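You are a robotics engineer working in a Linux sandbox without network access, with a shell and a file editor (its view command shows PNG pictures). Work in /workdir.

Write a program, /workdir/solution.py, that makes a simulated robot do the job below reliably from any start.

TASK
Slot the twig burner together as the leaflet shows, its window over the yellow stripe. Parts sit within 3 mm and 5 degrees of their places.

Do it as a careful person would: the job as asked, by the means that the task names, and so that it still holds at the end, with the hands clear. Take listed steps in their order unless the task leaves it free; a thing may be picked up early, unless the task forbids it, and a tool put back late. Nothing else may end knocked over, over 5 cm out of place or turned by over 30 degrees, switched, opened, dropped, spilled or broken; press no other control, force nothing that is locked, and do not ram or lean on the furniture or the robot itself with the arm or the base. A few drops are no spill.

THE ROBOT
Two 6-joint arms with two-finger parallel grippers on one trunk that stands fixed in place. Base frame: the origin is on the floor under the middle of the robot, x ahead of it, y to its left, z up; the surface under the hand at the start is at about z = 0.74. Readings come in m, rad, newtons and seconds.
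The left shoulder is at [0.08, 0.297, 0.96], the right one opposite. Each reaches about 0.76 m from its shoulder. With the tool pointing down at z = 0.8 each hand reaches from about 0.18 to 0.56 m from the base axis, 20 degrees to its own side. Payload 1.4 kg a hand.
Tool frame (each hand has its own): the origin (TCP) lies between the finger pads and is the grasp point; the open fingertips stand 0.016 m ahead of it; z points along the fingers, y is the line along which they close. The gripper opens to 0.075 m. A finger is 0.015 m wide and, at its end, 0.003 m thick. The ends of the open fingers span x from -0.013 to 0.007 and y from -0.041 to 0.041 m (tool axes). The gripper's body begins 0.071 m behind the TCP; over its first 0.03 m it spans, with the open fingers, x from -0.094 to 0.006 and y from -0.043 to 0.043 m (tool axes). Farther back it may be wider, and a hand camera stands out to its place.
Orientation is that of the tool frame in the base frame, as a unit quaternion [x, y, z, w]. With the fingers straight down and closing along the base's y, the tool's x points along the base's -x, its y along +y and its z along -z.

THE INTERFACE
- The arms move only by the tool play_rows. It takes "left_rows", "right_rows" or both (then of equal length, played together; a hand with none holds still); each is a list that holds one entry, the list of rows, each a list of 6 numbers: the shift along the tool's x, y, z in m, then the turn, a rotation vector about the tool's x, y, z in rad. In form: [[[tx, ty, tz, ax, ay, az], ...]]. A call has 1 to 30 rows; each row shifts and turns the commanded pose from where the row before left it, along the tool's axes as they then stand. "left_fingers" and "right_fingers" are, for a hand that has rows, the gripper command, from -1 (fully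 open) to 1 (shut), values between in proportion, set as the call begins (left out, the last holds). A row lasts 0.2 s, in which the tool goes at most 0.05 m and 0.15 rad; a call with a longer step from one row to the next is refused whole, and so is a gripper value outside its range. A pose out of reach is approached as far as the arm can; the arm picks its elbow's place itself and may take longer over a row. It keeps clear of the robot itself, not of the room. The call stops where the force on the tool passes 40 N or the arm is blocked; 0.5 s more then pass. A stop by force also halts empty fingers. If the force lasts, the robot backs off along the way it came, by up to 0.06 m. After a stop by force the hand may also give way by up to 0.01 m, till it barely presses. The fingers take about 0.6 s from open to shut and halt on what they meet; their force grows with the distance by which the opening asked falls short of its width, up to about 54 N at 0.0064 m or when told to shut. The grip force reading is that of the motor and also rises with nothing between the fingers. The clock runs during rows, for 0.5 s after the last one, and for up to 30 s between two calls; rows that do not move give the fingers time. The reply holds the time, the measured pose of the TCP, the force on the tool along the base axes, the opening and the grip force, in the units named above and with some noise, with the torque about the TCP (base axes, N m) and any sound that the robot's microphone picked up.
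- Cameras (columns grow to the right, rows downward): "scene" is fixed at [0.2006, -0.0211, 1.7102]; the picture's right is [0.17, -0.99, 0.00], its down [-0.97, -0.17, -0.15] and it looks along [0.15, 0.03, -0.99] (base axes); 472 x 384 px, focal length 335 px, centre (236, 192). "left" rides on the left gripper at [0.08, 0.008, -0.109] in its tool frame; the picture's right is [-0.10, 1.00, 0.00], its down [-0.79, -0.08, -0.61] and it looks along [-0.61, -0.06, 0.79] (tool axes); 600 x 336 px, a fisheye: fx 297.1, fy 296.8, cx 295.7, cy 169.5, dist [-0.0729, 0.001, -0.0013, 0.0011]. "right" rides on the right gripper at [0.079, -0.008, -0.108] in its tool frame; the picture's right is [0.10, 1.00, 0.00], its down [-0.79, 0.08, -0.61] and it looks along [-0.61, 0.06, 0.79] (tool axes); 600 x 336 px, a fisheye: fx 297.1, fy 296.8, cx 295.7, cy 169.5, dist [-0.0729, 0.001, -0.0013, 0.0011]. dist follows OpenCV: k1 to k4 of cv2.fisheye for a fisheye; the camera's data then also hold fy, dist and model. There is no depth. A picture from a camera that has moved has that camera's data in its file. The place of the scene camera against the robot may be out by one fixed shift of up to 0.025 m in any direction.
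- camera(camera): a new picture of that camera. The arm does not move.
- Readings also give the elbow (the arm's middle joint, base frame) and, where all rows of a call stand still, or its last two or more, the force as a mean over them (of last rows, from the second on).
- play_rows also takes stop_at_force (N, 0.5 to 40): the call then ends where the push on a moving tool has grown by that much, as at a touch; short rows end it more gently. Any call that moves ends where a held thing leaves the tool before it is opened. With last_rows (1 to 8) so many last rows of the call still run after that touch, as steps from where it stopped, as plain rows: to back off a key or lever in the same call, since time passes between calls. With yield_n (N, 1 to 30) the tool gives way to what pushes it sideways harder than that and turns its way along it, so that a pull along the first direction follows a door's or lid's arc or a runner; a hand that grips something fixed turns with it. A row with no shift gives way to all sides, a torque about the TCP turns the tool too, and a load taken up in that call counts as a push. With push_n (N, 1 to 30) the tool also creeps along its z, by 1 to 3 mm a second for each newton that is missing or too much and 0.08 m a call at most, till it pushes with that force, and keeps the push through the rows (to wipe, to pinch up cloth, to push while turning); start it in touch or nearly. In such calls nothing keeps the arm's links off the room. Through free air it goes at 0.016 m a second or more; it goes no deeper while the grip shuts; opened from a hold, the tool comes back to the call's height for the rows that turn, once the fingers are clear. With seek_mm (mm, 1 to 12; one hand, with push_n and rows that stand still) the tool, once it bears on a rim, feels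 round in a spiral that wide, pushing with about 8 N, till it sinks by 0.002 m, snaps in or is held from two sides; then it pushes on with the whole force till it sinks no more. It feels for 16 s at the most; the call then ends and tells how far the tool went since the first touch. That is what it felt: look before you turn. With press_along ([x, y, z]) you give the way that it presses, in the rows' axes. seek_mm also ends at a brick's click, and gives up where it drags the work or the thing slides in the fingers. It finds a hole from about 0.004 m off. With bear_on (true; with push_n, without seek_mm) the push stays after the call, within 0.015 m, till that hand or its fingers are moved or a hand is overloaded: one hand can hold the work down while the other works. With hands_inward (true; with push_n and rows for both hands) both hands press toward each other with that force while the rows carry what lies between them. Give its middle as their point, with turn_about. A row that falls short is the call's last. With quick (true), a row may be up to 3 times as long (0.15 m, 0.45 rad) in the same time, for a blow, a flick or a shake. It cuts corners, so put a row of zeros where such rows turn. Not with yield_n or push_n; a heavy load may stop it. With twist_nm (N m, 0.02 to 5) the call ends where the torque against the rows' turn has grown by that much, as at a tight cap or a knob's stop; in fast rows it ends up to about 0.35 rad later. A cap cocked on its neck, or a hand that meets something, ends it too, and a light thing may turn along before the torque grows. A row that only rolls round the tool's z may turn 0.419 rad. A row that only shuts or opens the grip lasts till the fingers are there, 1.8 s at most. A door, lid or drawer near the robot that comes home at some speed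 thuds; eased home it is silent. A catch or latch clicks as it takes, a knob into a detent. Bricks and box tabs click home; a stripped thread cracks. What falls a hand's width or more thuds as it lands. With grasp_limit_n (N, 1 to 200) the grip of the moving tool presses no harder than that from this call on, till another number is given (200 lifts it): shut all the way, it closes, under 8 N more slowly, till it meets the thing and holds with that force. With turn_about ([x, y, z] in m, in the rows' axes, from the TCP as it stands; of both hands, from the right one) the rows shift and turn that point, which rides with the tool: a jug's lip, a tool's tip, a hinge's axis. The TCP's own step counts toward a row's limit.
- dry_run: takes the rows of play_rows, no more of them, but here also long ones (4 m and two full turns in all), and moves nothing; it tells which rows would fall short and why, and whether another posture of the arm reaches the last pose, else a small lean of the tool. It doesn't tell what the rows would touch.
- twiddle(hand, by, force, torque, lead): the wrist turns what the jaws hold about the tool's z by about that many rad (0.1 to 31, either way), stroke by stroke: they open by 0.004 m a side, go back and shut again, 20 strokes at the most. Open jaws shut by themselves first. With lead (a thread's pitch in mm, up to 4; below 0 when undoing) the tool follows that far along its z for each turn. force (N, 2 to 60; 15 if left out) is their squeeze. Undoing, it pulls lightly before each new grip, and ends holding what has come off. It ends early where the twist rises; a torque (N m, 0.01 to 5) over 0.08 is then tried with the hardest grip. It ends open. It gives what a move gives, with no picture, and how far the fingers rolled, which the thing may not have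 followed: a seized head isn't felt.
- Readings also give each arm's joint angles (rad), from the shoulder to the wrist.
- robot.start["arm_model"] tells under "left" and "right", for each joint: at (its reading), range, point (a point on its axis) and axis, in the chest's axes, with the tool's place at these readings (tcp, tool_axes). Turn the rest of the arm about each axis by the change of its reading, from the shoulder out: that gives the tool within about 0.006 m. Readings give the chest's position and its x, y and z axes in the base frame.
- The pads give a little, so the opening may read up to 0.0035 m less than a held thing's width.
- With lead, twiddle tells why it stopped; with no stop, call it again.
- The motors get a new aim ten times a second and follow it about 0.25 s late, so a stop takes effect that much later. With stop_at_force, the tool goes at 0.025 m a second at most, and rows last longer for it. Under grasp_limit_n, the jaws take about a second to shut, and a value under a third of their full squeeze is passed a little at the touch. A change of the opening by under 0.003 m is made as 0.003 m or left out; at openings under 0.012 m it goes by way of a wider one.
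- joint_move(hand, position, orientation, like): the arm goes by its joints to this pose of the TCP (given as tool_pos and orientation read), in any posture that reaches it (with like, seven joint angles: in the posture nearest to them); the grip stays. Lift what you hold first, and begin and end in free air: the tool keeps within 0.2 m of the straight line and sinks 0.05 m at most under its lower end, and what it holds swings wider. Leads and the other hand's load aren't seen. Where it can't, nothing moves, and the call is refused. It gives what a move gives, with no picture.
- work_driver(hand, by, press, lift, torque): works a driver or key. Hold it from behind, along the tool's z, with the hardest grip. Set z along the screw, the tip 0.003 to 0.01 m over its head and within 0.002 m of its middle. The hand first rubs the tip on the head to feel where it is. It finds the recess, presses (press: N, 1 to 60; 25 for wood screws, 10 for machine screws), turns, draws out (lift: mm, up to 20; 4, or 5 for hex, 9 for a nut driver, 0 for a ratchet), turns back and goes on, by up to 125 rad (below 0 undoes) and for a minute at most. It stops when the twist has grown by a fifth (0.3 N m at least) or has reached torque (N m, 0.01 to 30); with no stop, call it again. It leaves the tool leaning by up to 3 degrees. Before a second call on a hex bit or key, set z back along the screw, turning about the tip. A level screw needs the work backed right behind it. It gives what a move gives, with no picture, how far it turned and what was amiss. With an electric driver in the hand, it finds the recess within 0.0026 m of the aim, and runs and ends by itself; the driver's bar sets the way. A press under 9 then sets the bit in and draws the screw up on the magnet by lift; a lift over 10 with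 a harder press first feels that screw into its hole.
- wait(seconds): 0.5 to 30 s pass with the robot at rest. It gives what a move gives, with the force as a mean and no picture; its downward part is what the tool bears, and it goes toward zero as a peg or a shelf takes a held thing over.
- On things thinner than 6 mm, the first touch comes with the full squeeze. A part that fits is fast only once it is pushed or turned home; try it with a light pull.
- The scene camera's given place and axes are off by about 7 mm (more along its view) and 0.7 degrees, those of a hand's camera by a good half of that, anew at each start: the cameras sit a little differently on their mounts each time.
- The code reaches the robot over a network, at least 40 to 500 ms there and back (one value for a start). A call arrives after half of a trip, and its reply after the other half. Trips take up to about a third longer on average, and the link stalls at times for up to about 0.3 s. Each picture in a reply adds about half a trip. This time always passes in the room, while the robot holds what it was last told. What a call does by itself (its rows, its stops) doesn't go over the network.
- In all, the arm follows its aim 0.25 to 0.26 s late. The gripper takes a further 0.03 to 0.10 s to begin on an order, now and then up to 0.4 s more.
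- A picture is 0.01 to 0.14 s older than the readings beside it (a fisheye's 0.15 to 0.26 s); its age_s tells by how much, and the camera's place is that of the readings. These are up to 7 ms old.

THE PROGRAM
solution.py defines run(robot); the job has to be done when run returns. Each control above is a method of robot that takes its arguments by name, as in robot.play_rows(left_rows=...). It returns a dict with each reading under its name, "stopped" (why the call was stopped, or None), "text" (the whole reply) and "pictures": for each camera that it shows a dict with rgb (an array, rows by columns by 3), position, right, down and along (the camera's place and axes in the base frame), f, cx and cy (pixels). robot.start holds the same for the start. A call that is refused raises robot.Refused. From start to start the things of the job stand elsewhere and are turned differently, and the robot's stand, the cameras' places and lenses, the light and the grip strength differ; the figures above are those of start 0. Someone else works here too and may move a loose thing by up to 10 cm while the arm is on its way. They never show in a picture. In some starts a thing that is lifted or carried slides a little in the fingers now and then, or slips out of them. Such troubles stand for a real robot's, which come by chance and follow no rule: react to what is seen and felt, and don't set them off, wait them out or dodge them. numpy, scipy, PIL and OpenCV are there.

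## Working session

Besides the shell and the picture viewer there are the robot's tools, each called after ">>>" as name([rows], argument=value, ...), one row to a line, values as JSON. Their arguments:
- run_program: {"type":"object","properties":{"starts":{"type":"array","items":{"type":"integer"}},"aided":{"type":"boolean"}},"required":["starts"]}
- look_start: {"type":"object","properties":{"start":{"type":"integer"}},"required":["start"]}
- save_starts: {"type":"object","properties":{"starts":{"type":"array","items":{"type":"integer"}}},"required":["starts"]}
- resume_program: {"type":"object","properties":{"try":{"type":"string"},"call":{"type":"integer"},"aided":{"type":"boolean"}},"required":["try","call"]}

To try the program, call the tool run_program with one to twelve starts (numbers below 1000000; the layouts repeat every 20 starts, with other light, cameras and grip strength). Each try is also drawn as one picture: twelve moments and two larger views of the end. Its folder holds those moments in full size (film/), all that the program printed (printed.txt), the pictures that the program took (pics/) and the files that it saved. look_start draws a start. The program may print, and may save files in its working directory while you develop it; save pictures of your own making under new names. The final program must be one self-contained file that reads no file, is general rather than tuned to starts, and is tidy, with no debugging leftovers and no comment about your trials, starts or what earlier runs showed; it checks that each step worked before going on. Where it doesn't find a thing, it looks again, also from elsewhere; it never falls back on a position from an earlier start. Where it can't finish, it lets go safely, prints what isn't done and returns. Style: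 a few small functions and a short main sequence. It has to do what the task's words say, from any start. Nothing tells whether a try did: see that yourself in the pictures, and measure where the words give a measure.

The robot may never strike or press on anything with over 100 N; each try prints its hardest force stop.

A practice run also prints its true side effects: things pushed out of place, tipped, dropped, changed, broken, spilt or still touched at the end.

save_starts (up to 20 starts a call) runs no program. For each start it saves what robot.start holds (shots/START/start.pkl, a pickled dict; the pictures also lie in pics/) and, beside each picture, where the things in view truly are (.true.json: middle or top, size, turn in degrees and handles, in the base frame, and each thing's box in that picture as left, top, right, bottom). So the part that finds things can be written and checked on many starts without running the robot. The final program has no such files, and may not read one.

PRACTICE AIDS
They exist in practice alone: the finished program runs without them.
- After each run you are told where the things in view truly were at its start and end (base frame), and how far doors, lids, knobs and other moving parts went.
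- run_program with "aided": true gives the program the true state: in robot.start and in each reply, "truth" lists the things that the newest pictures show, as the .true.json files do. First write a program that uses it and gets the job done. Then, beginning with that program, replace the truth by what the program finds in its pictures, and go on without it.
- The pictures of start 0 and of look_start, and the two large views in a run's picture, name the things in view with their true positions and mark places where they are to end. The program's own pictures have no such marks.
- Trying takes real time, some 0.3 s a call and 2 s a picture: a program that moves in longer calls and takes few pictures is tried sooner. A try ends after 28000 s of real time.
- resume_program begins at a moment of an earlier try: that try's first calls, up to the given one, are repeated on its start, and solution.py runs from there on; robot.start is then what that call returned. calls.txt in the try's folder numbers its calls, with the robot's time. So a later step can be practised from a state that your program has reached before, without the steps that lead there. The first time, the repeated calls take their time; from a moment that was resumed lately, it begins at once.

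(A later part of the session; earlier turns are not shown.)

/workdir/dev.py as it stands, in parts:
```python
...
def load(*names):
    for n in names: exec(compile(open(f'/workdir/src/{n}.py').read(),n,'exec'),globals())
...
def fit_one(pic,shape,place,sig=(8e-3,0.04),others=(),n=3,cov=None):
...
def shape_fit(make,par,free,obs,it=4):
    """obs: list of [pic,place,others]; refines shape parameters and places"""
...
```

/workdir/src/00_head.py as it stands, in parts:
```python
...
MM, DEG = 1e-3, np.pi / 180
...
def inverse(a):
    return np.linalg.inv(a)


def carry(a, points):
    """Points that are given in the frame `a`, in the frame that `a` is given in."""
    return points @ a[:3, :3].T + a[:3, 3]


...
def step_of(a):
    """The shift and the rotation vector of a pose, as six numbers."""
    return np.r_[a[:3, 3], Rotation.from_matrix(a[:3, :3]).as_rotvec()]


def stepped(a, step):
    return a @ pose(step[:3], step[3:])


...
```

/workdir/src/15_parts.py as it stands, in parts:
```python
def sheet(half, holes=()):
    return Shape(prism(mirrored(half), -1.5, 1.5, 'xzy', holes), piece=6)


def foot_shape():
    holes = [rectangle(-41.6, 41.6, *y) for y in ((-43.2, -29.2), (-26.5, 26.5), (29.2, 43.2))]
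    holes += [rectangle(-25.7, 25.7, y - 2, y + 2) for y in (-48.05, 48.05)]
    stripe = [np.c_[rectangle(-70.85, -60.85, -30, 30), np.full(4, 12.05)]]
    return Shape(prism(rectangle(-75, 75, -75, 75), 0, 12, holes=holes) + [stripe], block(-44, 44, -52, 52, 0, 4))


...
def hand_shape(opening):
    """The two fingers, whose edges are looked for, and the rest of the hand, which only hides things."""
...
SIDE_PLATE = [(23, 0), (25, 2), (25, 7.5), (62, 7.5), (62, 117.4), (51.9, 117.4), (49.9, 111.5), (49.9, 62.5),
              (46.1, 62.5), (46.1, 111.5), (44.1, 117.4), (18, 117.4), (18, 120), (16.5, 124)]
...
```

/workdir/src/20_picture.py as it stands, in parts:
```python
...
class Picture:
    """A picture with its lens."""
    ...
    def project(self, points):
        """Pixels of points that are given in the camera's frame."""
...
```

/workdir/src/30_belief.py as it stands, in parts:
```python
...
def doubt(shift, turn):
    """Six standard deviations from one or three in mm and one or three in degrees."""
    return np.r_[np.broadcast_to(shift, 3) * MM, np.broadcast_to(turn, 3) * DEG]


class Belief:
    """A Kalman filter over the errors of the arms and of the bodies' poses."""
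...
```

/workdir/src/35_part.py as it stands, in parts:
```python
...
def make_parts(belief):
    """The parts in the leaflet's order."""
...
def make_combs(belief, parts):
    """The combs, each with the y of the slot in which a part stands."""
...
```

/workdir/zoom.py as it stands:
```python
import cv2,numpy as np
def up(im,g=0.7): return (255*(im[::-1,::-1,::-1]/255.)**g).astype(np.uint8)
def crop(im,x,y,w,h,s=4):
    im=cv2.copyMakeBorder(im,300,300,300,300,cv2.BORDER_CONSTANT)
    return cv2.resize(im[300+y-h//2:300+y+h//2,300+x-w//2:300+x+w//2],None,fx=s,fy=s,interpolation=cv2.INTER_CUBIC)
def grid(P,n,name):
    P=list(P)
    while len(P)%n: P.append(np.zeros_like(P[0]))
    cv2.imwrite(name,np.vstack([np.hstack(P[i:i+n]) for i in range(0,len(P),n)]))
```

>>> resume_program(try="016_start4", call=137)

```text
start 4: the program ran to its end; ended at 563 s after 192 calls; force stops 0; side effects: camp side1 is still touched; picture: runs/017_start4/film.png
truly, at the start (base frame, m): side plate middle [0.446, 0.246, 0.808], turned 0.0 degrees; side plate middle [0.446, 0.21, 0.808], turned 0.0 degrees; plain plate middle [0.446, 0.174, 0.801], turned 0.0 degrees; window plate middle [0.446, 0.138, 0.801], turned 0.0 degrees; fire grate middle [0.416, -0.316, 0.752], turned -107.0 degrees; firebrick liner middle [0.424, -0.113, 0.803], turned -70.0 degrees; firebrick liner middle [0.442, -0.162, 0.803], turned -70.0 degrees; flue top middle [0.267, -0.144, 0.75], turned 152.0 degrees; lower pot bar middle [0.298, 0.229, 0.762], turned 2.0 degrees; upper pot bar middle [0.299, 0.189, 0.762], turned 2.0 degrees; liner comb middle [0.433, -0.137, 0.752], turned -70.0 degrees; burner foot plate middle [0.375, 0.025, 0.746], turned -90.0 degrees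; leaflet middle [0.646, -0.034, 0.873], turned -96.0 degrees; bar comb middle [0.299, 0.209, 0.749], turned -88.0 degrees; plate comb middle [0.446, 0.192, 0.756], turned -90.0 degrees; blanket middle [0.419, -0.477, 0.763], its own corners [[0.283, -0.474, 0.741], [0.389, -0.522, 0.741], [0.487, -0.43, 0.745], [0.446, -0.562, 0.741]], 21% lying open
truly, at the end (base frame, m): side plate middle [0.375, -0.03, 0.807], turned 0.0 degrees; side plate middle [0.379, 0.069, 0.82], turned -1.0 degrees; plain plate middle [0.446, 0.174, 0.801], turned 0.0 degrees; window plate middle [0.446, 0.138, 0.801], turned 0.0 degrees; fire grate middle [0.376, 0.025, 0.756], turned -90.0 degrees; firebrick liner middle [0.375, 0.061, 0.801], turned -90.0 degrees; firebrick liner middle [0.375, -0.011, 0.801], turned -90.0 degrees; flue top middle [0.267, -0.144, 0.75], turned 152.0 degrees; lower pot bar middle [0.298, 0.229, 0.762], turned 2.0 degrees; upper pot bar middle [0.299, 0.189, 0.762], turned 2.0 degrees; burner foot plate middle [0.375, 0.025, 0.746], turned -90.0 degrees; plate comb middle [0.446, 0.192, 0.756], turned -90.0 degrees; bar comb middle [0.299, 0.209, 0.749], turned -88.0 degrees; liner comb middle [0.433, -0.137, 0.752], turned -70.0 degrees; leaflet middle [0.646, -0.034, 0.873], turned -96.0 degrees
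right side plate left (0, 15, np.float64(0.51), np.float64(0.062))
left side plate left (0, 15, np.float64(0.65), np.float64(0.073))
<run_path>.Trouble: the left side plate does not go in
calls 329 pics 34 cpu 9
```

```bash
cd /workdir && ./lg 017 170
```

```text
== mark pick right side plate call 137
 > gripped off [71.3 270.3 1.1] [0. 0.1 -0.2] F [1.2 -0.5 0.1] w 0.0025 lag [-1. -0.8 -1.4] tcp in part [-0.3 0.5 131.5] call 151
 > lifted off [62.7 271.3 29.8] [-0. 2.5 -0.4] F [-0.2 -0.2 -4. ] w 0.0025 lag [-4.7 -1.8 -12.7] tcp in part [-0.3 -0. 131. ] call 153
== mark fit right side plate call 158
 [-3. -2.5 -5. 5. 4. ] [-4.4 -0.3 -1.8]
 [-3. 1. -5.2 5. 4. ] [-5. 1.2 -0.2]
 [-3. 5. -6. 5. 4.] [-4.9 1.1 -1.5]
 [-3. 9. -6.8 5. 4. ] [-4.7 1.8 -2.2]
 [-3. 13. -7.6 5. 4. ] [-4.5 1.9 -2.4]
 [2 0 -22] [0.7 1.7 -6.9]
 [0 0 -12] [0.1 1.4 -5.3]
 > tried off [-0.7 -2.3 2.3] [-1.2 -0.3 0.7] F [-2. 1.7 -4.1] w 0.0025 lag [-7.1 3. -5.9] tcp in part [-0.2 -0.2 131.2] call 172
 [-3. -2.5 -5. 5. 4. ] [-4.1 -0.4 0.2]
 [-3. 1. -5.2 5. 4. ] [-3.8 0.2 0.1]
 [-3. 5. -6. 5. 4.] [-2.9 2.1 -2.9]
 [-3. 9. -6.8 5. 4. ] [-3.2 2.5 -3. ]
 [-3. 13. -7.6 5. 4. ] [-3. 2.7 -2.7]
 [2 0 -22] [0.4 2.5 -6.8]
 [0 0 -12] [-0.3 1.5 -6.4]
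 > tried off [0.2 -1.5 1.4] [-0.3 -0.8 0.2] F [-0.7 0.3 -1.9] w 0.0025 lag [-6.1 1.4 -5.2] tcp in part [0.3 -0.2 131.2] call 185
== mark release right side plate call 185
 > left off [-0.3 0.2 0.4] [1.8 0. 0.2] F [-0.2 -0.4 -0.1] w 0.0146 lag [-1.1 -3.2 -4.7] tcp in part [4.5 1.3 177.6] call 189
== mark pick left side plate call 190
 > gripped off [70.5 137.9 1.2] [0.1 -0. -0.1] F [-0.6 0.4 0.2] w 0.0025 lag [-1.2 -0.7 1.9] tcp in part [-0.6 -0.4 129.7] call 204
 > lifted off [62.5 136.3 26. ] [-0.6 2.7 -0.7] F [-0.3 -0.2 -4.2] w 0.0025 lag [-4.7 -1.4 -13.3] tcp in part [-1.5 0. 129.3] call 206
== mark fit left side plate call 210
 [-3. -2.5 -5. 5. 4. ] [-4.6 -4.8 0.2]
 [-3. 1. -5.2 5. 4. ] [-4.8 -4.2 0.5]
 [-3. 5. -6. 5. 4.] [-5.3 -3.7 0.1]
 [-3. 9. -6.8 5. 4. ] [-5.3 -3.4 0.2]
 [-3. 13. -7.6 5. 4. ] [-5.4 -2.3 0. ]
 [2 0 -22] [-4.4 -4.8 -0.5]
 [0 0 -12] [-4.8 -4.6 0.1]
 > tried off [2.3 -3.2 8.6] [-0.5 -0.2 -0.3] F [-1. 0.5 -3.5] w 0.0025 lag [-4.9 3.8 -4.8] tcp in part [-1.5 -0.1 129.2] call 225
 [-3. -2.5 -5. 5. 4. ] [-2.4 -2.7 0.3]
 [-3. 1. -5.2 5. 4. ] [-3.4 -2.3 0.5]
 [-3. 5. -6. 5. 4.] [-3.4 -2.1 0.1]
 [-3. 9. -6.8 5. 4. ] [-3.5 -1.5 0. ]
 [-3. 13. -7.6 5. 4. ] [-3.4 -1. -0. ]
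 [2 0 -22] [-2.9 -2.9 -0.5]
 [0 0 -12] [-3.2 -2.9 0.1]
 > tried off [2.7 -2.7 11.6] [-0.3 -0.6 -0.4] F [-1.3 1. -3. ] w 0.0025 lag [-5.6 3.1 -3.9] tcp in part [-1.4 0.1 128.9] call 240
 [-3. -2.5 -5. 5. 4. ] [-2.5 -3.6 0.6]
 [-3. 1. -5.2 5. 4. ] [-2.7 -3.7 0.6]
 [-3. 5. -6. 5. 4.] [-3. -3. 0.4]
 [-3. 9. -6.8 5. 4. ] [-2.9 -2.7 0.7]
 [-3. 13. -7.6 5. 4. ] [-3.2 -2.2 0.7]
 [2 0 -22] [-2.8 -4.7 -0.1]
 [0 0 -12] [-3.7 -4.3 0.4]
 > tried off [1.2 -5.1 10.9] [-1.1 0.3 -0.5] F [-3.3 1.5 -3.8] w 0.0025 lag [-6.1 3.2 -4.5] tcp in part [-0.9 0.4 128.3] call 255
 [-3. -2.5 -5. 5. 4. ] [-4.8 -4.8 1.4]
 [-3. 1. -5.2 5. 4. ] [-5.3 -4.7 1.3]
 [-3. 5. -6. 5. 4.] [-5.8 -3.9 1.3]
 [-3. 9. -6.8 5. 4. ] [-6. -3.6 1.2]
 [-3. 13. -7.6 5. 4. ] [-6.1 -3.1 1.1]
 [2 0 -22] [-6.3 -5.3 0.9]
 [0 0 -12] [-6.3 -5.5 1.1]
 > tried off [3.8 -4.4 12.1] [-0.5 -0.7 -0.5] F [-1.1 1.6 -3.3] w 0.0025 lag [-5.2 3.6 -4. ] tcp in part [-1. 0.2 128.5] call 270
 [-3. -2.5 -5. 5. 4. ] [-4.7 -4. 1.2]
 [-3. 1. -5.2 5. 4. ] [-5. -3.2 1.1]
 [-3. 5. -6. 5. 4.] [-5.5 -2.8 1.1]
 [-3. 9. -6.8 5. 4. ] [-5.7 -2.2 0.8]
 [-3. 13. -7.6 5. 4. ] [-6. -1.7 0.9]
 [2 0 -22] [-5.8 -4.4 0.3]
 [0 0 -12] [-6.7 -4.5 1. ]
 > tried off [3.2 -4.9 11.5] [-0.7 -0.2 -0.7] F [-1.4 2.1 -3.6] w 0.0025 lag [-5.3 3.1 -5. ] tcp in part [-0.6 0.3 128. ] call 284
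 [-3. -2.5 -5. 5. 4. ] [-2.5 -4. 1.5]
 [-3. 1. -5.2 5. 4. ] [-3. -3. 1.6]
 [-3. 5. -6. 5. 4.] [-3.2 -2.9 1.4]
 [-3. 9. -6.8 5. 4. ] [-3.5 -2.6 1.4]
 [-3. 13. -7.6 5. 4. ] [-3.7 -2.6 1.5]
 [2 0 -22] [-5. -4.7 0.8]
 [0 0 -12] [-4.9 -4.6 1.2]
 > tried off [4.1 -4. 9.7] [-0.9 -0.8 -0.3] F [-1.1 1.6 -3.6] w 0.0025 lag [-5.5 2.9 -5.9] tcp in part [-0.8 -0. 128.3] call 299
 [-3. -2.5 -5. 5. 4. ] [-3.8 -4.2 1.3]
 [-3. 1. -5.2 5. 4. ] [-4. -3.7 0.9]
 [-3. 5. -6. 5. 4.] [-4.6 -2.9 0.8]
 [-3. 9. -6.8 5. 4. ] [-4.5 -2.7 0.9]
 [-3. 13. -7.6 5. 4. ] [-4.7 -2.5 0.9]
 [2 0 -22] [-6. -5.3 -0. ]
 [0 0 -12] [-6.3 -4.5 0.6]
 > tried off [2.5 -3.2 8.8] [-0.4 -0.4 -0.2] F [-2.4 0.7 -2.2] w 0.0025 lag [-6.5 2.9 -7.8] tcp in part [-0.4 -0.2 128.2] call 314
 [-3. -2.5 -5. 5. 4. ] [-4.1 -5.2 1.2]
 [-3. 1. -5.2 5. 4. ] [-4.7 -4.5 1. ]
 [-3. 5. -6. 5. 4.] [-4.8 -4.6 0.9]
 [-3. 9. -6.8 5. 4. ] [-4.9 -4.1 1.1]
 [-3. 13. -7.6 5. 4. ] [-5.1 -3.3 0.8]
 [2 0 -22] [-4.6 -6. 0.2]
 [0 0 -12] [-5.1 -5.6 0.7]
 > tried off [5.2 -5. 13.6] [-0.6 -1.1 -0.6] F [-1.2 1.4 -3.1] w 0.0025 lag [-7.2 2.6 -6.9] tcp in part [-0.3 0.1 128.3] call 329
 File "solution.py", line 1093, in run
 File "solution.py", line 1014, in RESUME_RUN
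 File "solution.py", line 985, in fit
<run_path>.Trouble: the left side plate does not go in
```

```bash
cd /workdir && grep '^look\|mark' runs/017*/log.txt | cut -c1-200 | head -24; python3 show.py 017 5 8 14 15 s=3 at='side' w=900 h=800 raw=1
```

```text
== mark pick right side plate call 137
look 0 l | foot plate ok n93 q0.67 d1.7/0.1 | plate comb ok n39 q0.78 d0.6/0.1 | right side plate ok n164 q0.76 d2.2/0.4 
look 1 l | foot plate ok n30 q0.77 d0.7/0.1 | plate comb ok n72 q0.78 d0.9/0.1 | right side plate ok n79 q0.81 d0.1/0.1 
look 2 l | foot plate ok n36 q0.80 d0.6/0.1 | plate comb ok n66 q0.80 d0.2/0.0 | right side plate ok n91 q0.77 d0.2/0.1 
look 3 l | foot plate ok n31 q0.80 d0.5/0.1 | right side plate ok n65 q0.75 d1.7/0.8 
look 4 l | foot plate ok n46 q0.74 d1.2/0.1 | right side plate ok n64 q0.67 d0.1/0.1 
look 5 r | foot plate ok n154 q0.75 d1.1/0.1 | right side plate ok n173 q0.74 d0.6/0.8 | left liner ok n15 q0.77 d0.0/0.0 
== mark fit right side plate call 158
look 6 l | foot plate ok n56 q0.75 d0.9/0.1 | right side plate ok n65 q0.69 d1.6/1.0 
look 7 r | foot plate ok n121 q0.73 d0.2/0.0 | right side plate ok n141 q0.73 d0.8/0.2 
look 8 l | foot plate ok n56 q0.75 d0.4/0.0 | right side plate ok n65 q0.65 d0.4/0.3 
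look 9 r | foot plate ok n121 q0.71 d0.1/0.0 | right side plate ok n134 q0.78 d0.9/0.3 
== mark release right side plate call 185
look 10 r | foot plate ok n129 q0.70 d0.1/0.0 | right side plate ok n138 q0.79 d0.2/0.6 
look 11 l | foot plate ok n36 q0.76 d0.7/0.1 | right side plate ok n108 q0.74 d0.4/1.3 
== mark pick left side plate call 190
look 12 l | plate comb ok n83 q0.82 d3.5/0.5 | left side plate ok n153 q0.76 d0.6/0.2 
look 13 l | foot plate ok n21 q0.65 d0.4/0.0 | plate comb ok n116 q0.74 d0.7/0.0 | left side plate ok n76 q0.82 d0.2/0.1 
look 14 l | foot plate ok n32 q0.85 d1.2/0.1 | plate comb ok n134 q0.76 d0.1/0.0 | left side plate ok n93 q0.78 d0.2/0.1 
look 15 l | foot plate ok n31 q0.68 d0.8/0.1 | left side plate ok n69 q0.77 d2.8/1.3 
look 16 l | foot plate ok n64 q0.73 d0.4/0.0 | left side plate ok n70 q0.72 d0.1/0.1 
look 17 r | foot plate ok n152 q0.75 d1.5/0.2 | left side plate ok n151 q0.67 d0.2/0.0 | fire grate ok n116 q0.66 d0.1/0.0 | left liner ok n74 q0.82 d0.1/0.1 | right liner ok n16 q0.86 d0.0/0.0 | righ
== mark fit left side plate call 210
look 18 l | foot plate ok n50 q0.73 d0.6/0.1 | left side plate ok n70 q0.63 d0.4/0.2 
```

View /workdir/view/a.png

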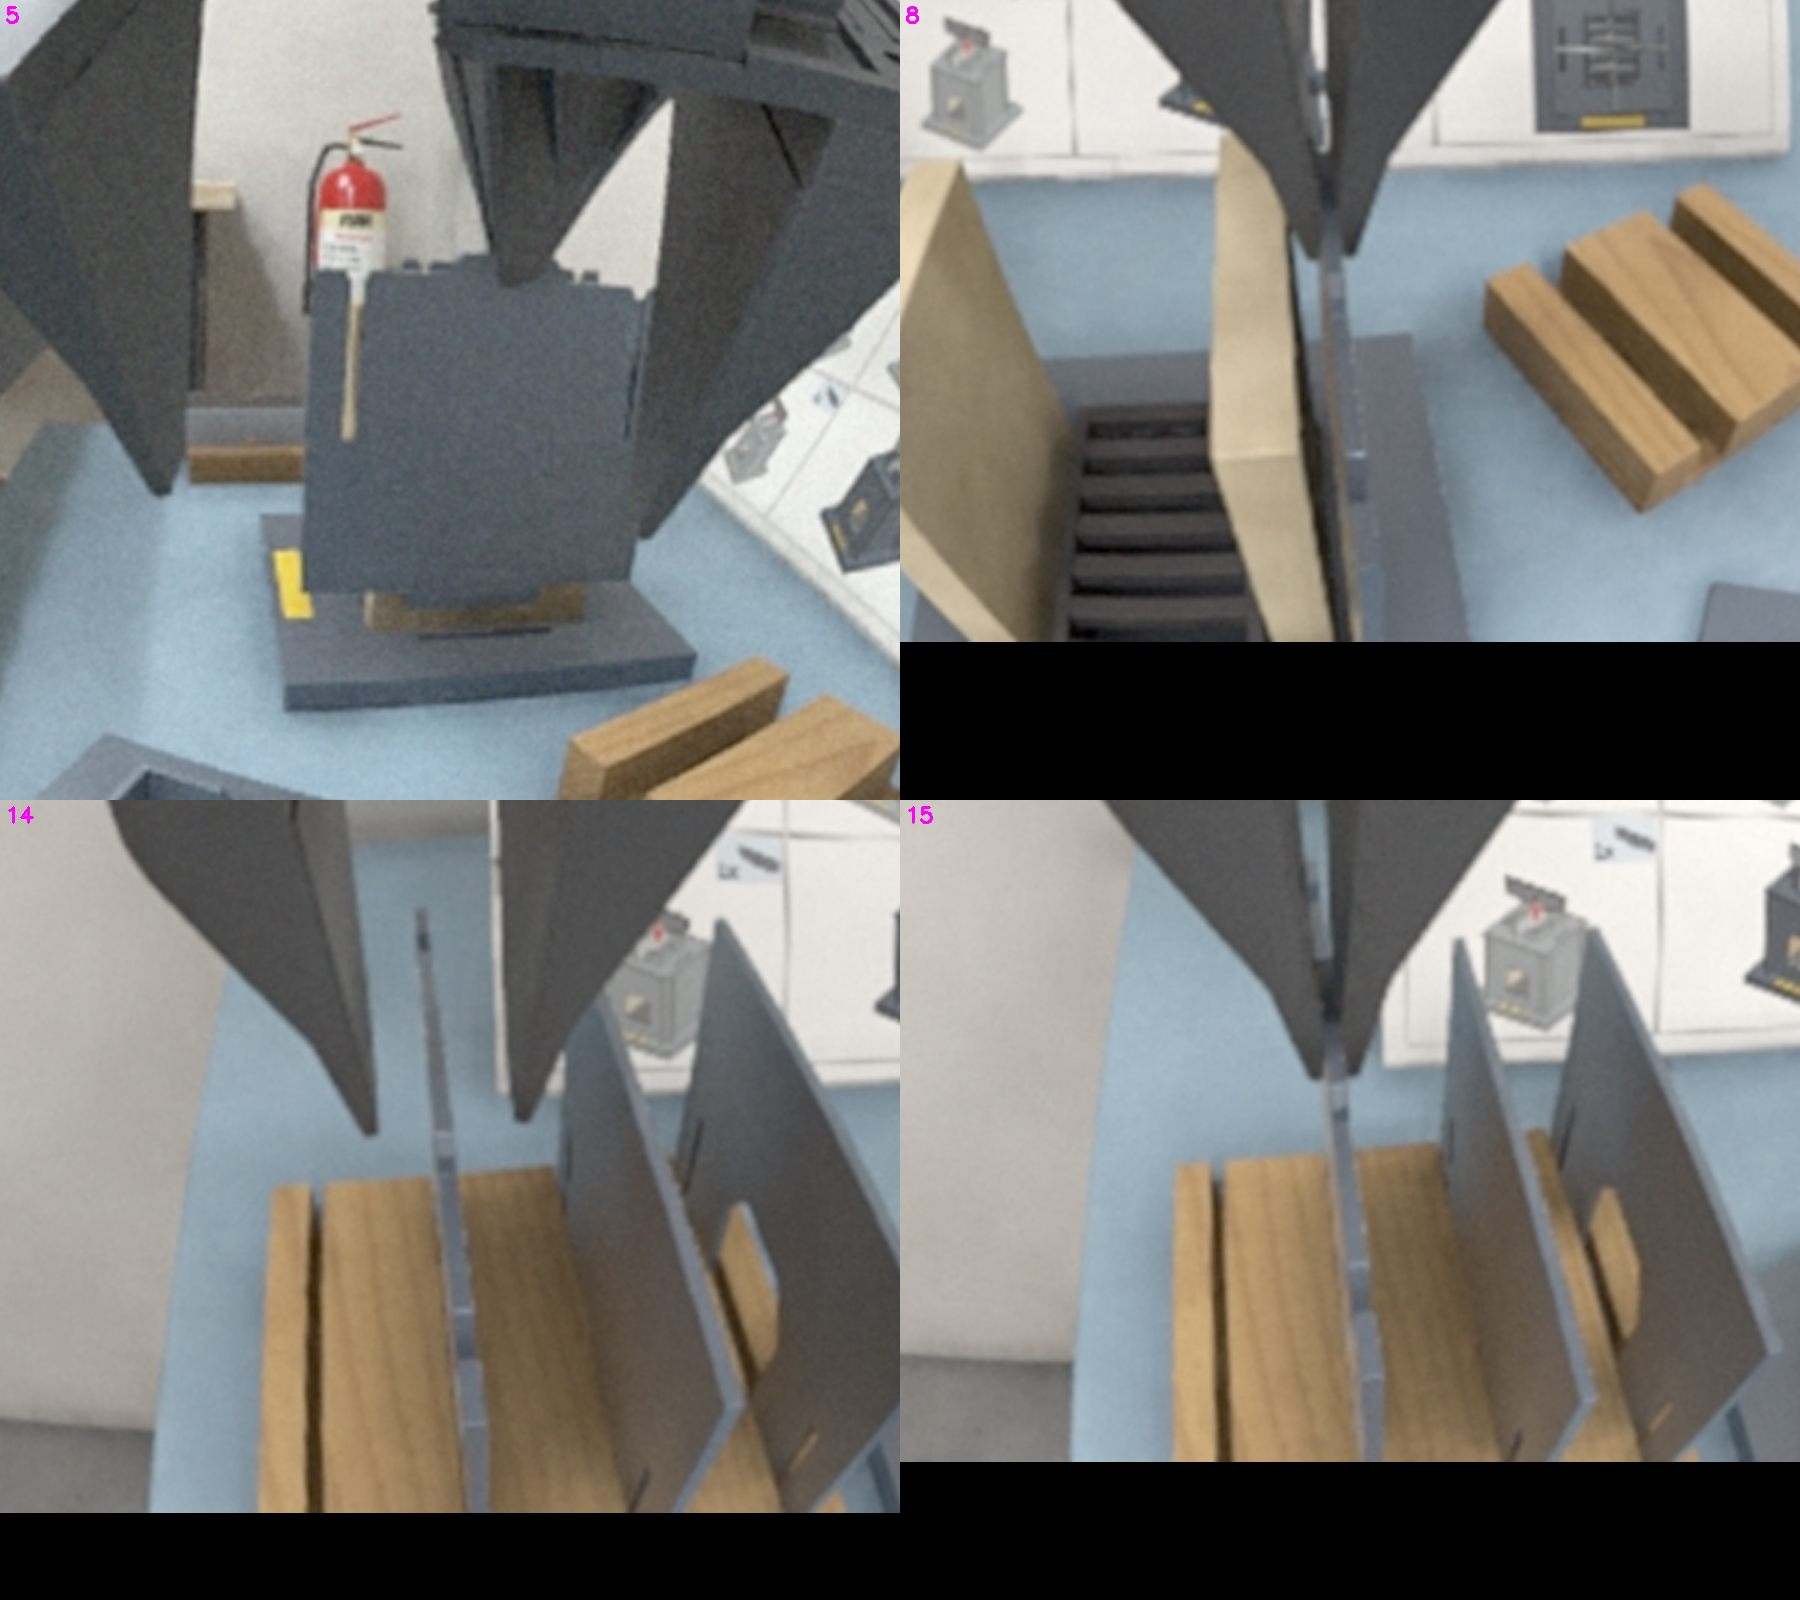

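```bash
cd /workdir && cat > rect.py <<'E'
"""rect.py TRY name looks... [s=7] [plane=xz] [w=0] : the picture in the plane of a body, with its outline"""
from dev import *
d=pickle.load(open(glob.glob(f'/workdir/runs/{sys.argv[1]}*/dev.pkl')[0],'rb')); name=sys.argv[2]
opt=dict(a.split('=') for a in sys.argv[3:] if '=' in a); s=float(opt.get('s',7)); out=[]
B=Belief(); parts=make_parts(B); shape={p.name:p.shape for p in parts}[name]
def poses(st):
    A={a['side']:a for a in st['arms']}
    return {b['name']:(A[b['holder']]['tool']@b['place'] if b['holder'] else b['place']) for b in st['bodies'] if b['place'] is not None},A
for i in [int(a) for a in sys.argv[3:] if '=' not in a]:
    L=d['looks'][i]; P,A=poses(L['state']); a=A[L['side']]; cam=stepped(a['tool']@a['mount'],a['errors'][30:]); pic=Picture(L['data'])
    pl,e=fit_one(pic,shape,inverse(cam)@P[name],(2e-3,.015)); print(i,e.quality)
    w=float(opt.get('w',1.5))*np.sign(inverse(pl)[1,3]); H=shape.half/MM
    x0,x1,z0,z1=[float(v) for v in opt['box'].split(',')] if 'box' in opt else (-H[0]-6,H[0]+6,-8,2*H[2]+6)
    u,v=np.meshgrid(np.arange(x0,x1,1/s),np.arange(z1,z0,-1/s))
    px=pic.project(carry(pl,np.stack([u,u*0+w,v],-1)*MM)).astype(np.float32)
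    im=cv2.remap((255*(pic.rgb[:,:,::-1]/255.)**float(opt.get('g',.7))).astype(np.uint8),px,None,cv2.INTER_CUBIC)
    for a_,b_ in zip(shape.a/MM,shape.b/MM):
        if abs(a_[1]-w)<.1 and abs(b_[1]-w)<.1 and (a_[0]>0 or b_[0]>0) and 'raw' not in opt: cv2.line(im,(int((a_[0]-x0)*s),int((z1-a_[2])*s)),(int((b_[0]-x0)*s),int((z1-b_[2])*s)),(0,255,0),1)
    for x in range(-70,71,5):
        for z in range(-10,135,5): cv2.circle(im,(int((x-x0)*s),int((z1-z)*s)),2 if x%10==0==z%10 else 1,(0,0,255) if x==0 or z==0 else (255,0,255),-1)
    out.append(im)
grid(out,int(opt.get('n',2)),'/workdir/view/a.png')
E
python3 rect.py 017 'right side plate' 5 0; python3 - <<'E'
import cv2
a=cv2.imread('/workdir/view/a.png'); cv2.imwrite('/workdir/view/b.png',a)
E
python3 rect.py 017 'left side plate' 17 19
```

```text
5 0.7085008833122133
0 0.7174180111666636
17 0.6052449997528836
19 0.5959121797428034
```

View /workdir/view/b.png

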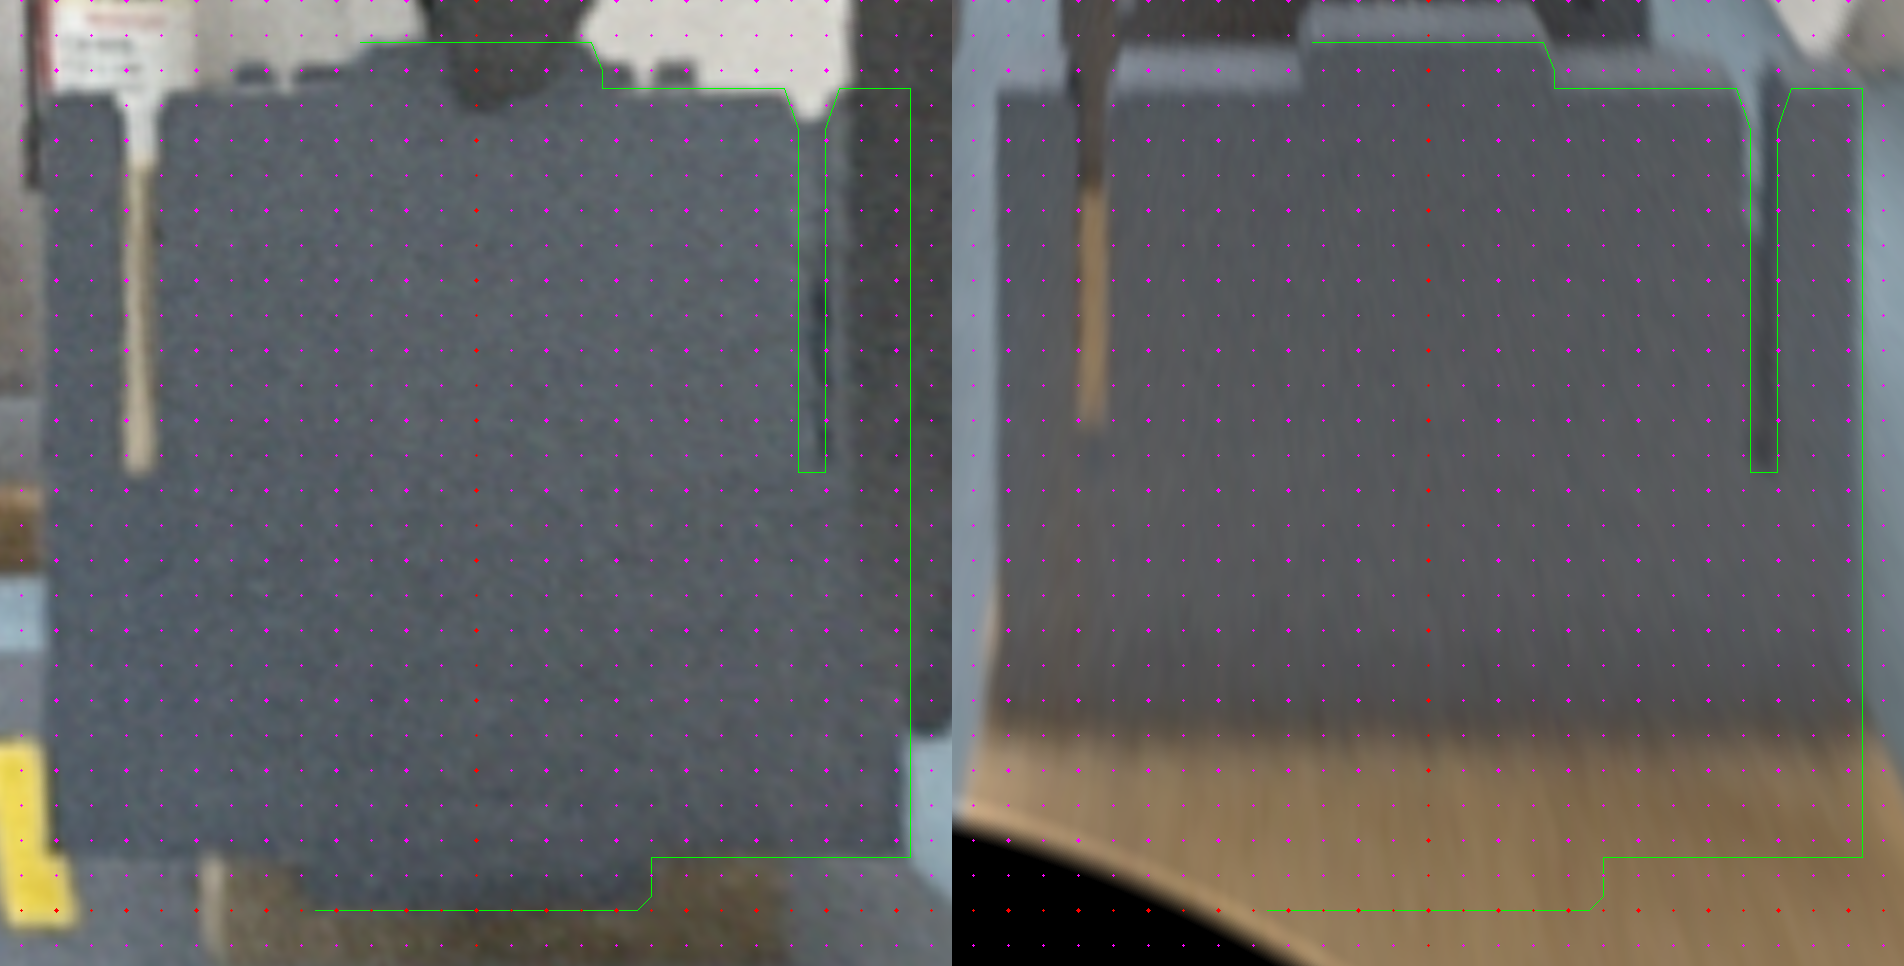

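```bash
cd /workdir && cat > fs.py <<'E'
from dev import *
def poses(st):
    A={a['side']:a for a in st['arms']}
    return {b['name']:(A[b['holder']]['tool']@b['place'] if b['holder'] else b['place']) for b in st['bodies'] if b['place'] is not None},A
def observations(run,name,looks):
    d=pickle.load(open(glob.glob(f'/workdir/runs/{run}*/dev.pkl')[0],'rb')); B=Belief(); parts=make_parts(B)
    S={p.name:p.shape for p in parts+make_combs(B,parts)}; S['foot plate']=foot_shape(); obs=[]
    for i in looks:
        L=d['looks'][i]; P,A=poses(L['state']); a=A[L['side']]; back=inverse(stepped(a['tool']@a['mount'],a['errors'][30:]))
        others=[(S[n],back@p) for n,p in P.items() if n!=name]+[(hand_shape(x['opening']/MM),back@x['tool']) for x in A.values()]
        pic=Picture(L['data']); pl,e=fit_one(pic,S[name],back@P[name],(2e-3,.015),others)
        obs.append([pic,pl,others])
    return obs
E
cat > t16.py <<'E'
from fs import *
obs=observations('017','right side plate',[5])+observations('017','left side plate',[17,19,21,23,25,27,29,31,33])
def make(p): return sheet([(p['a'],0),(p['b'],p['c']),(p['b'],p['d']),(p['w'],p['d']),(p['w'],p['h']),(48+p['m'],p['h']),(48+p['s'],p['k']),(48+p['s'],p['e']),(48-p['s'],p['e']),(48-p['s'],p['k']),(48-p['m'],p['h']),(p['t'],p['h']),(p['t'],p['u']),(p['v'],124)])
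par=dict(a=22.5,b=25,c=3.5,d=7.5,w=62,h=117.4,m=3.9,s=1.9,k=111.5,e=62.5,t=18,u=120,v=16.5)
shape_fit(make,par,list('abcdhmsketuv'),obs,5)
E
python3 t16.py; python3 rect.py 017 'left side plate' 17 19 21 23 s=12 box=-35,35,-8,18 raw=1 g=.5
```

```text
a=23.15(3.08) b=25.93(0.86) c=2.77(3.11) d=6.79(0.47) h=117.11(0.15) m=4.22(0.35) s=0.50(0.09) k=112.02(0.35) e=62.21(0.47) t=17.77(0.31) u=120.43(0.52) v=16.75(0.67) rms 0.5
17 0.6052449997528836
19 0.5959121797428034
21 0.60246897210657
23 0.5996480942343401
```

View /workdir/view/a.png

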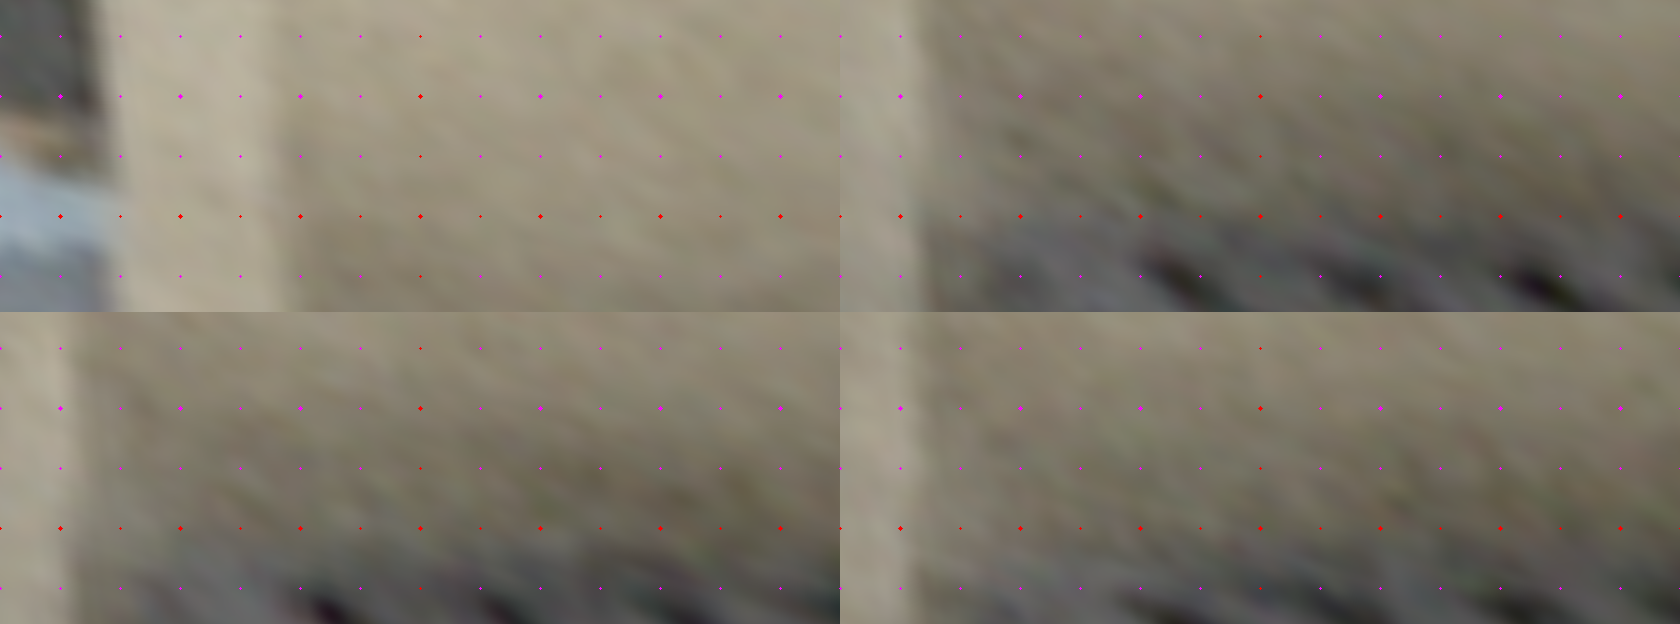

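```bash
cd /workdir && grep '^look 1[017]' runs/017*/log.txt | cut -c1-330; python3 show.py 017 10 11 16 17 s=1.5
```

```text
look 10 r | foot plate ok n129 q0.70 d0.1/0.0 | right side plate ok n138 q0.79 d0.2/0.6 
look 11 l | foot plate ok n36 q0.76 d0.7/0.1 | right side plate ok n108 q0.74 d0.4/1.3 
look 17 r | foot plate ok n152 q0.75 d1.5/0.2 | left side plate ok n151 q0.67 d0.2/0.0 | fire grate ok n116 q0.66 d0.1/0.0 | left liner ok n74 q0.82 d0.1/0.1 | right liner ok n16 q0.86 d0.0/0.0 | right side plate ok n113 q0.77 d0.1/0.2 
```

View /workdir/view/a.png

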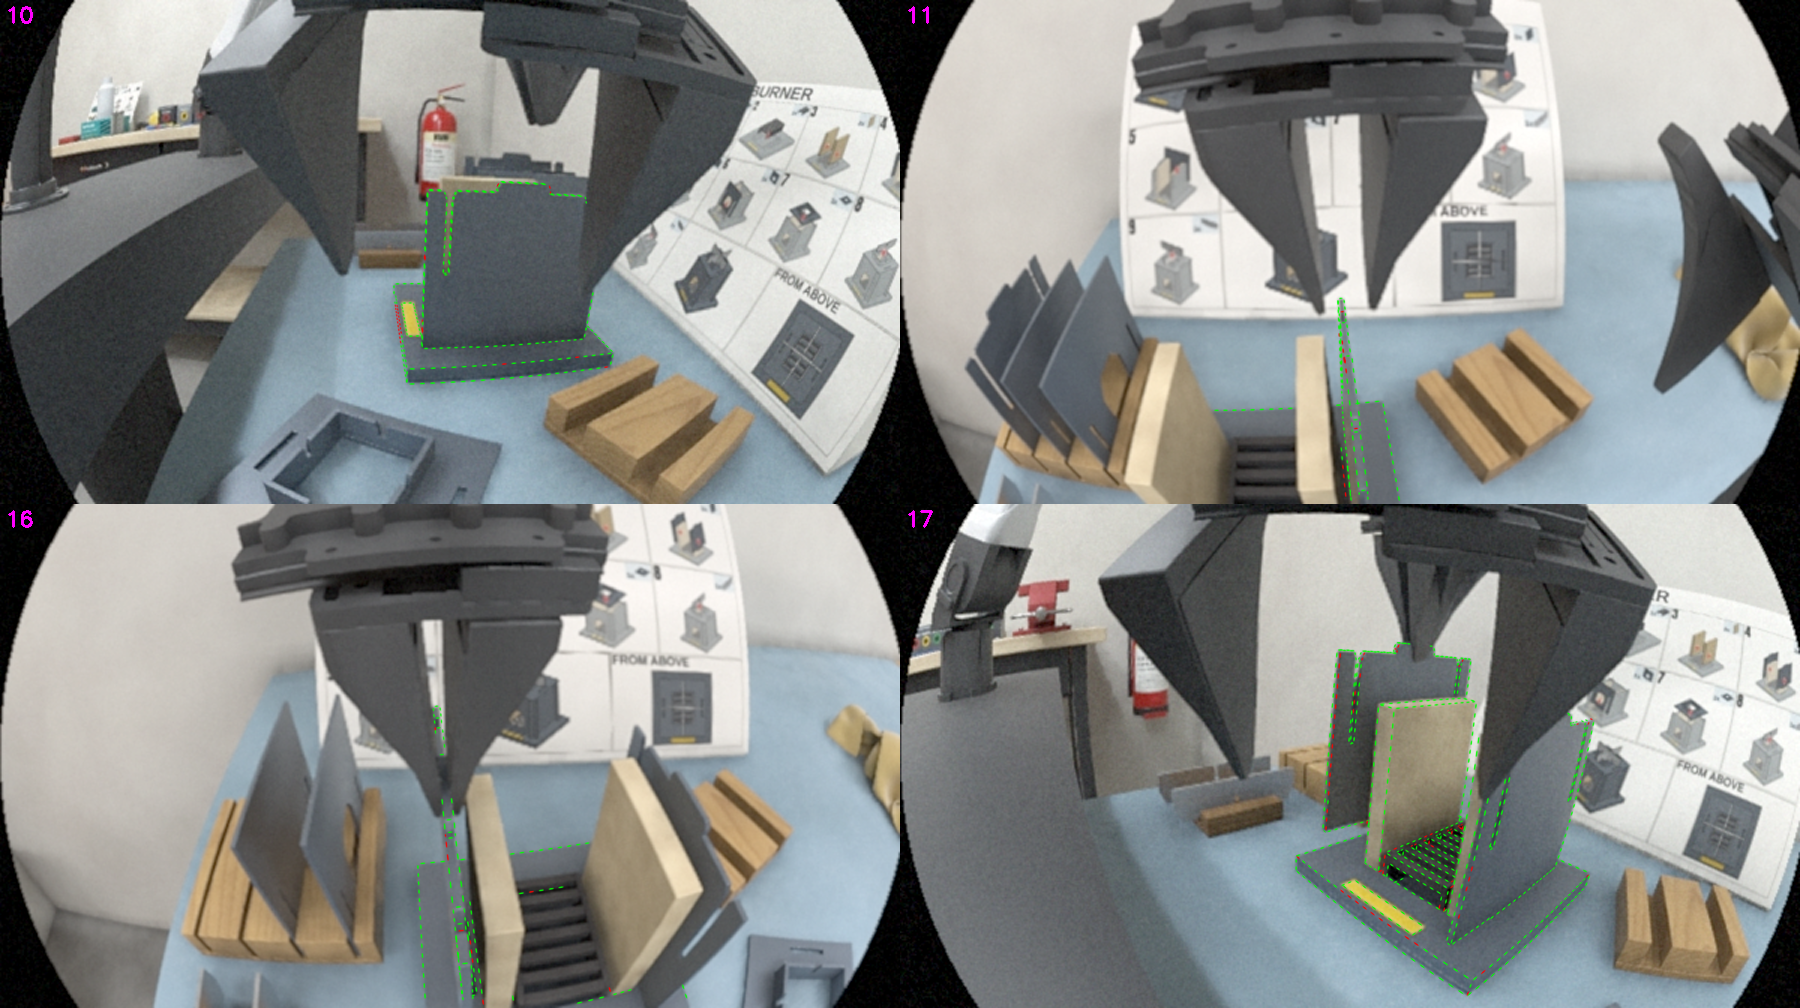

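```bash
cd /workdir && cat > t17.py <<'E'
from fs import *
d=pickle.load(open(glob.glob(f'/workdir/runs/017*/dev.pkl')[0],'rb')); S=sheet(SIDE_PLATE); F=foot_shape()
for i in [11]+list(range(16,34)):
    L=d['looks'][i]; P,A=poses(L['state']); a=A[L['side']]; back=inverse(stepped(a['tool']@a['mount'],a['errors'][30:])); pic=Picture(L['data'])
    oth=[(hand_shape(x['opening']/MM),back@x['tool']) for x in A.values()]
    pl,e=fit_one(pic,S,back@P['right side plate'],others=oth,cov=np.diag(doubt(1,(5,.3,.3))**2))
    print(i,L['side'],L['call'],step_of(inverse(back@P['foot plate'])@pl)[3:]/DEG,round(e.quality,2))
E
python3 t17.py; grep -c . runs/017*/calls.txt; sed -n '189p;210p;329p' runs/017*/calls.txt
```

```text
11 left 189 [1.92 0.05 0.18] 0.74
16 left 208 [ 2.37 -0.13  0.39] 0.56
17 right 210 [ 2.08  0.16 -0.27] 0.74
18 left 224 [ 2.34 -0.07  0.35] 0.49
19 right 225 [ 1.99  0.33 -0.13] 0.73
20 left 239 [2.73 0.03 0.29] 0.5
21 right 240 [ 2.32  0.28 -0.06] 0.73
22 left 254 [ 3.04 -0.05  0.16] 0.49
23 right 255 [ 2.76  0.31 -0.12] 0.73
24 left 269 [3.32 0.   0.27] 0.48
25 right 270 [ 3.18  0.28 -0.1 ] 0.73
26 left 283 [ 3.65 -0.02  0.24] 0.53
27 right 284 [ 3.71  0.21 -0.16] 0.73
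28 left 298 [5.71 0.18 0.16] 0.53
29 right 299 [ 5.87  0.28 -0.12] 0.69
30 left 313 [5.88 0.09 0.09] 0.51
31 right 314 [ 5.9   0.23 -0.05] 0.7
32 left 328 [6.12 0.13 0.12] 0.5
33 right 329 [ 5.95  0.15 -0.07] 0.69
329
189 319.0 s camera
210 356.4 s camera
329 562.9 s camera
```

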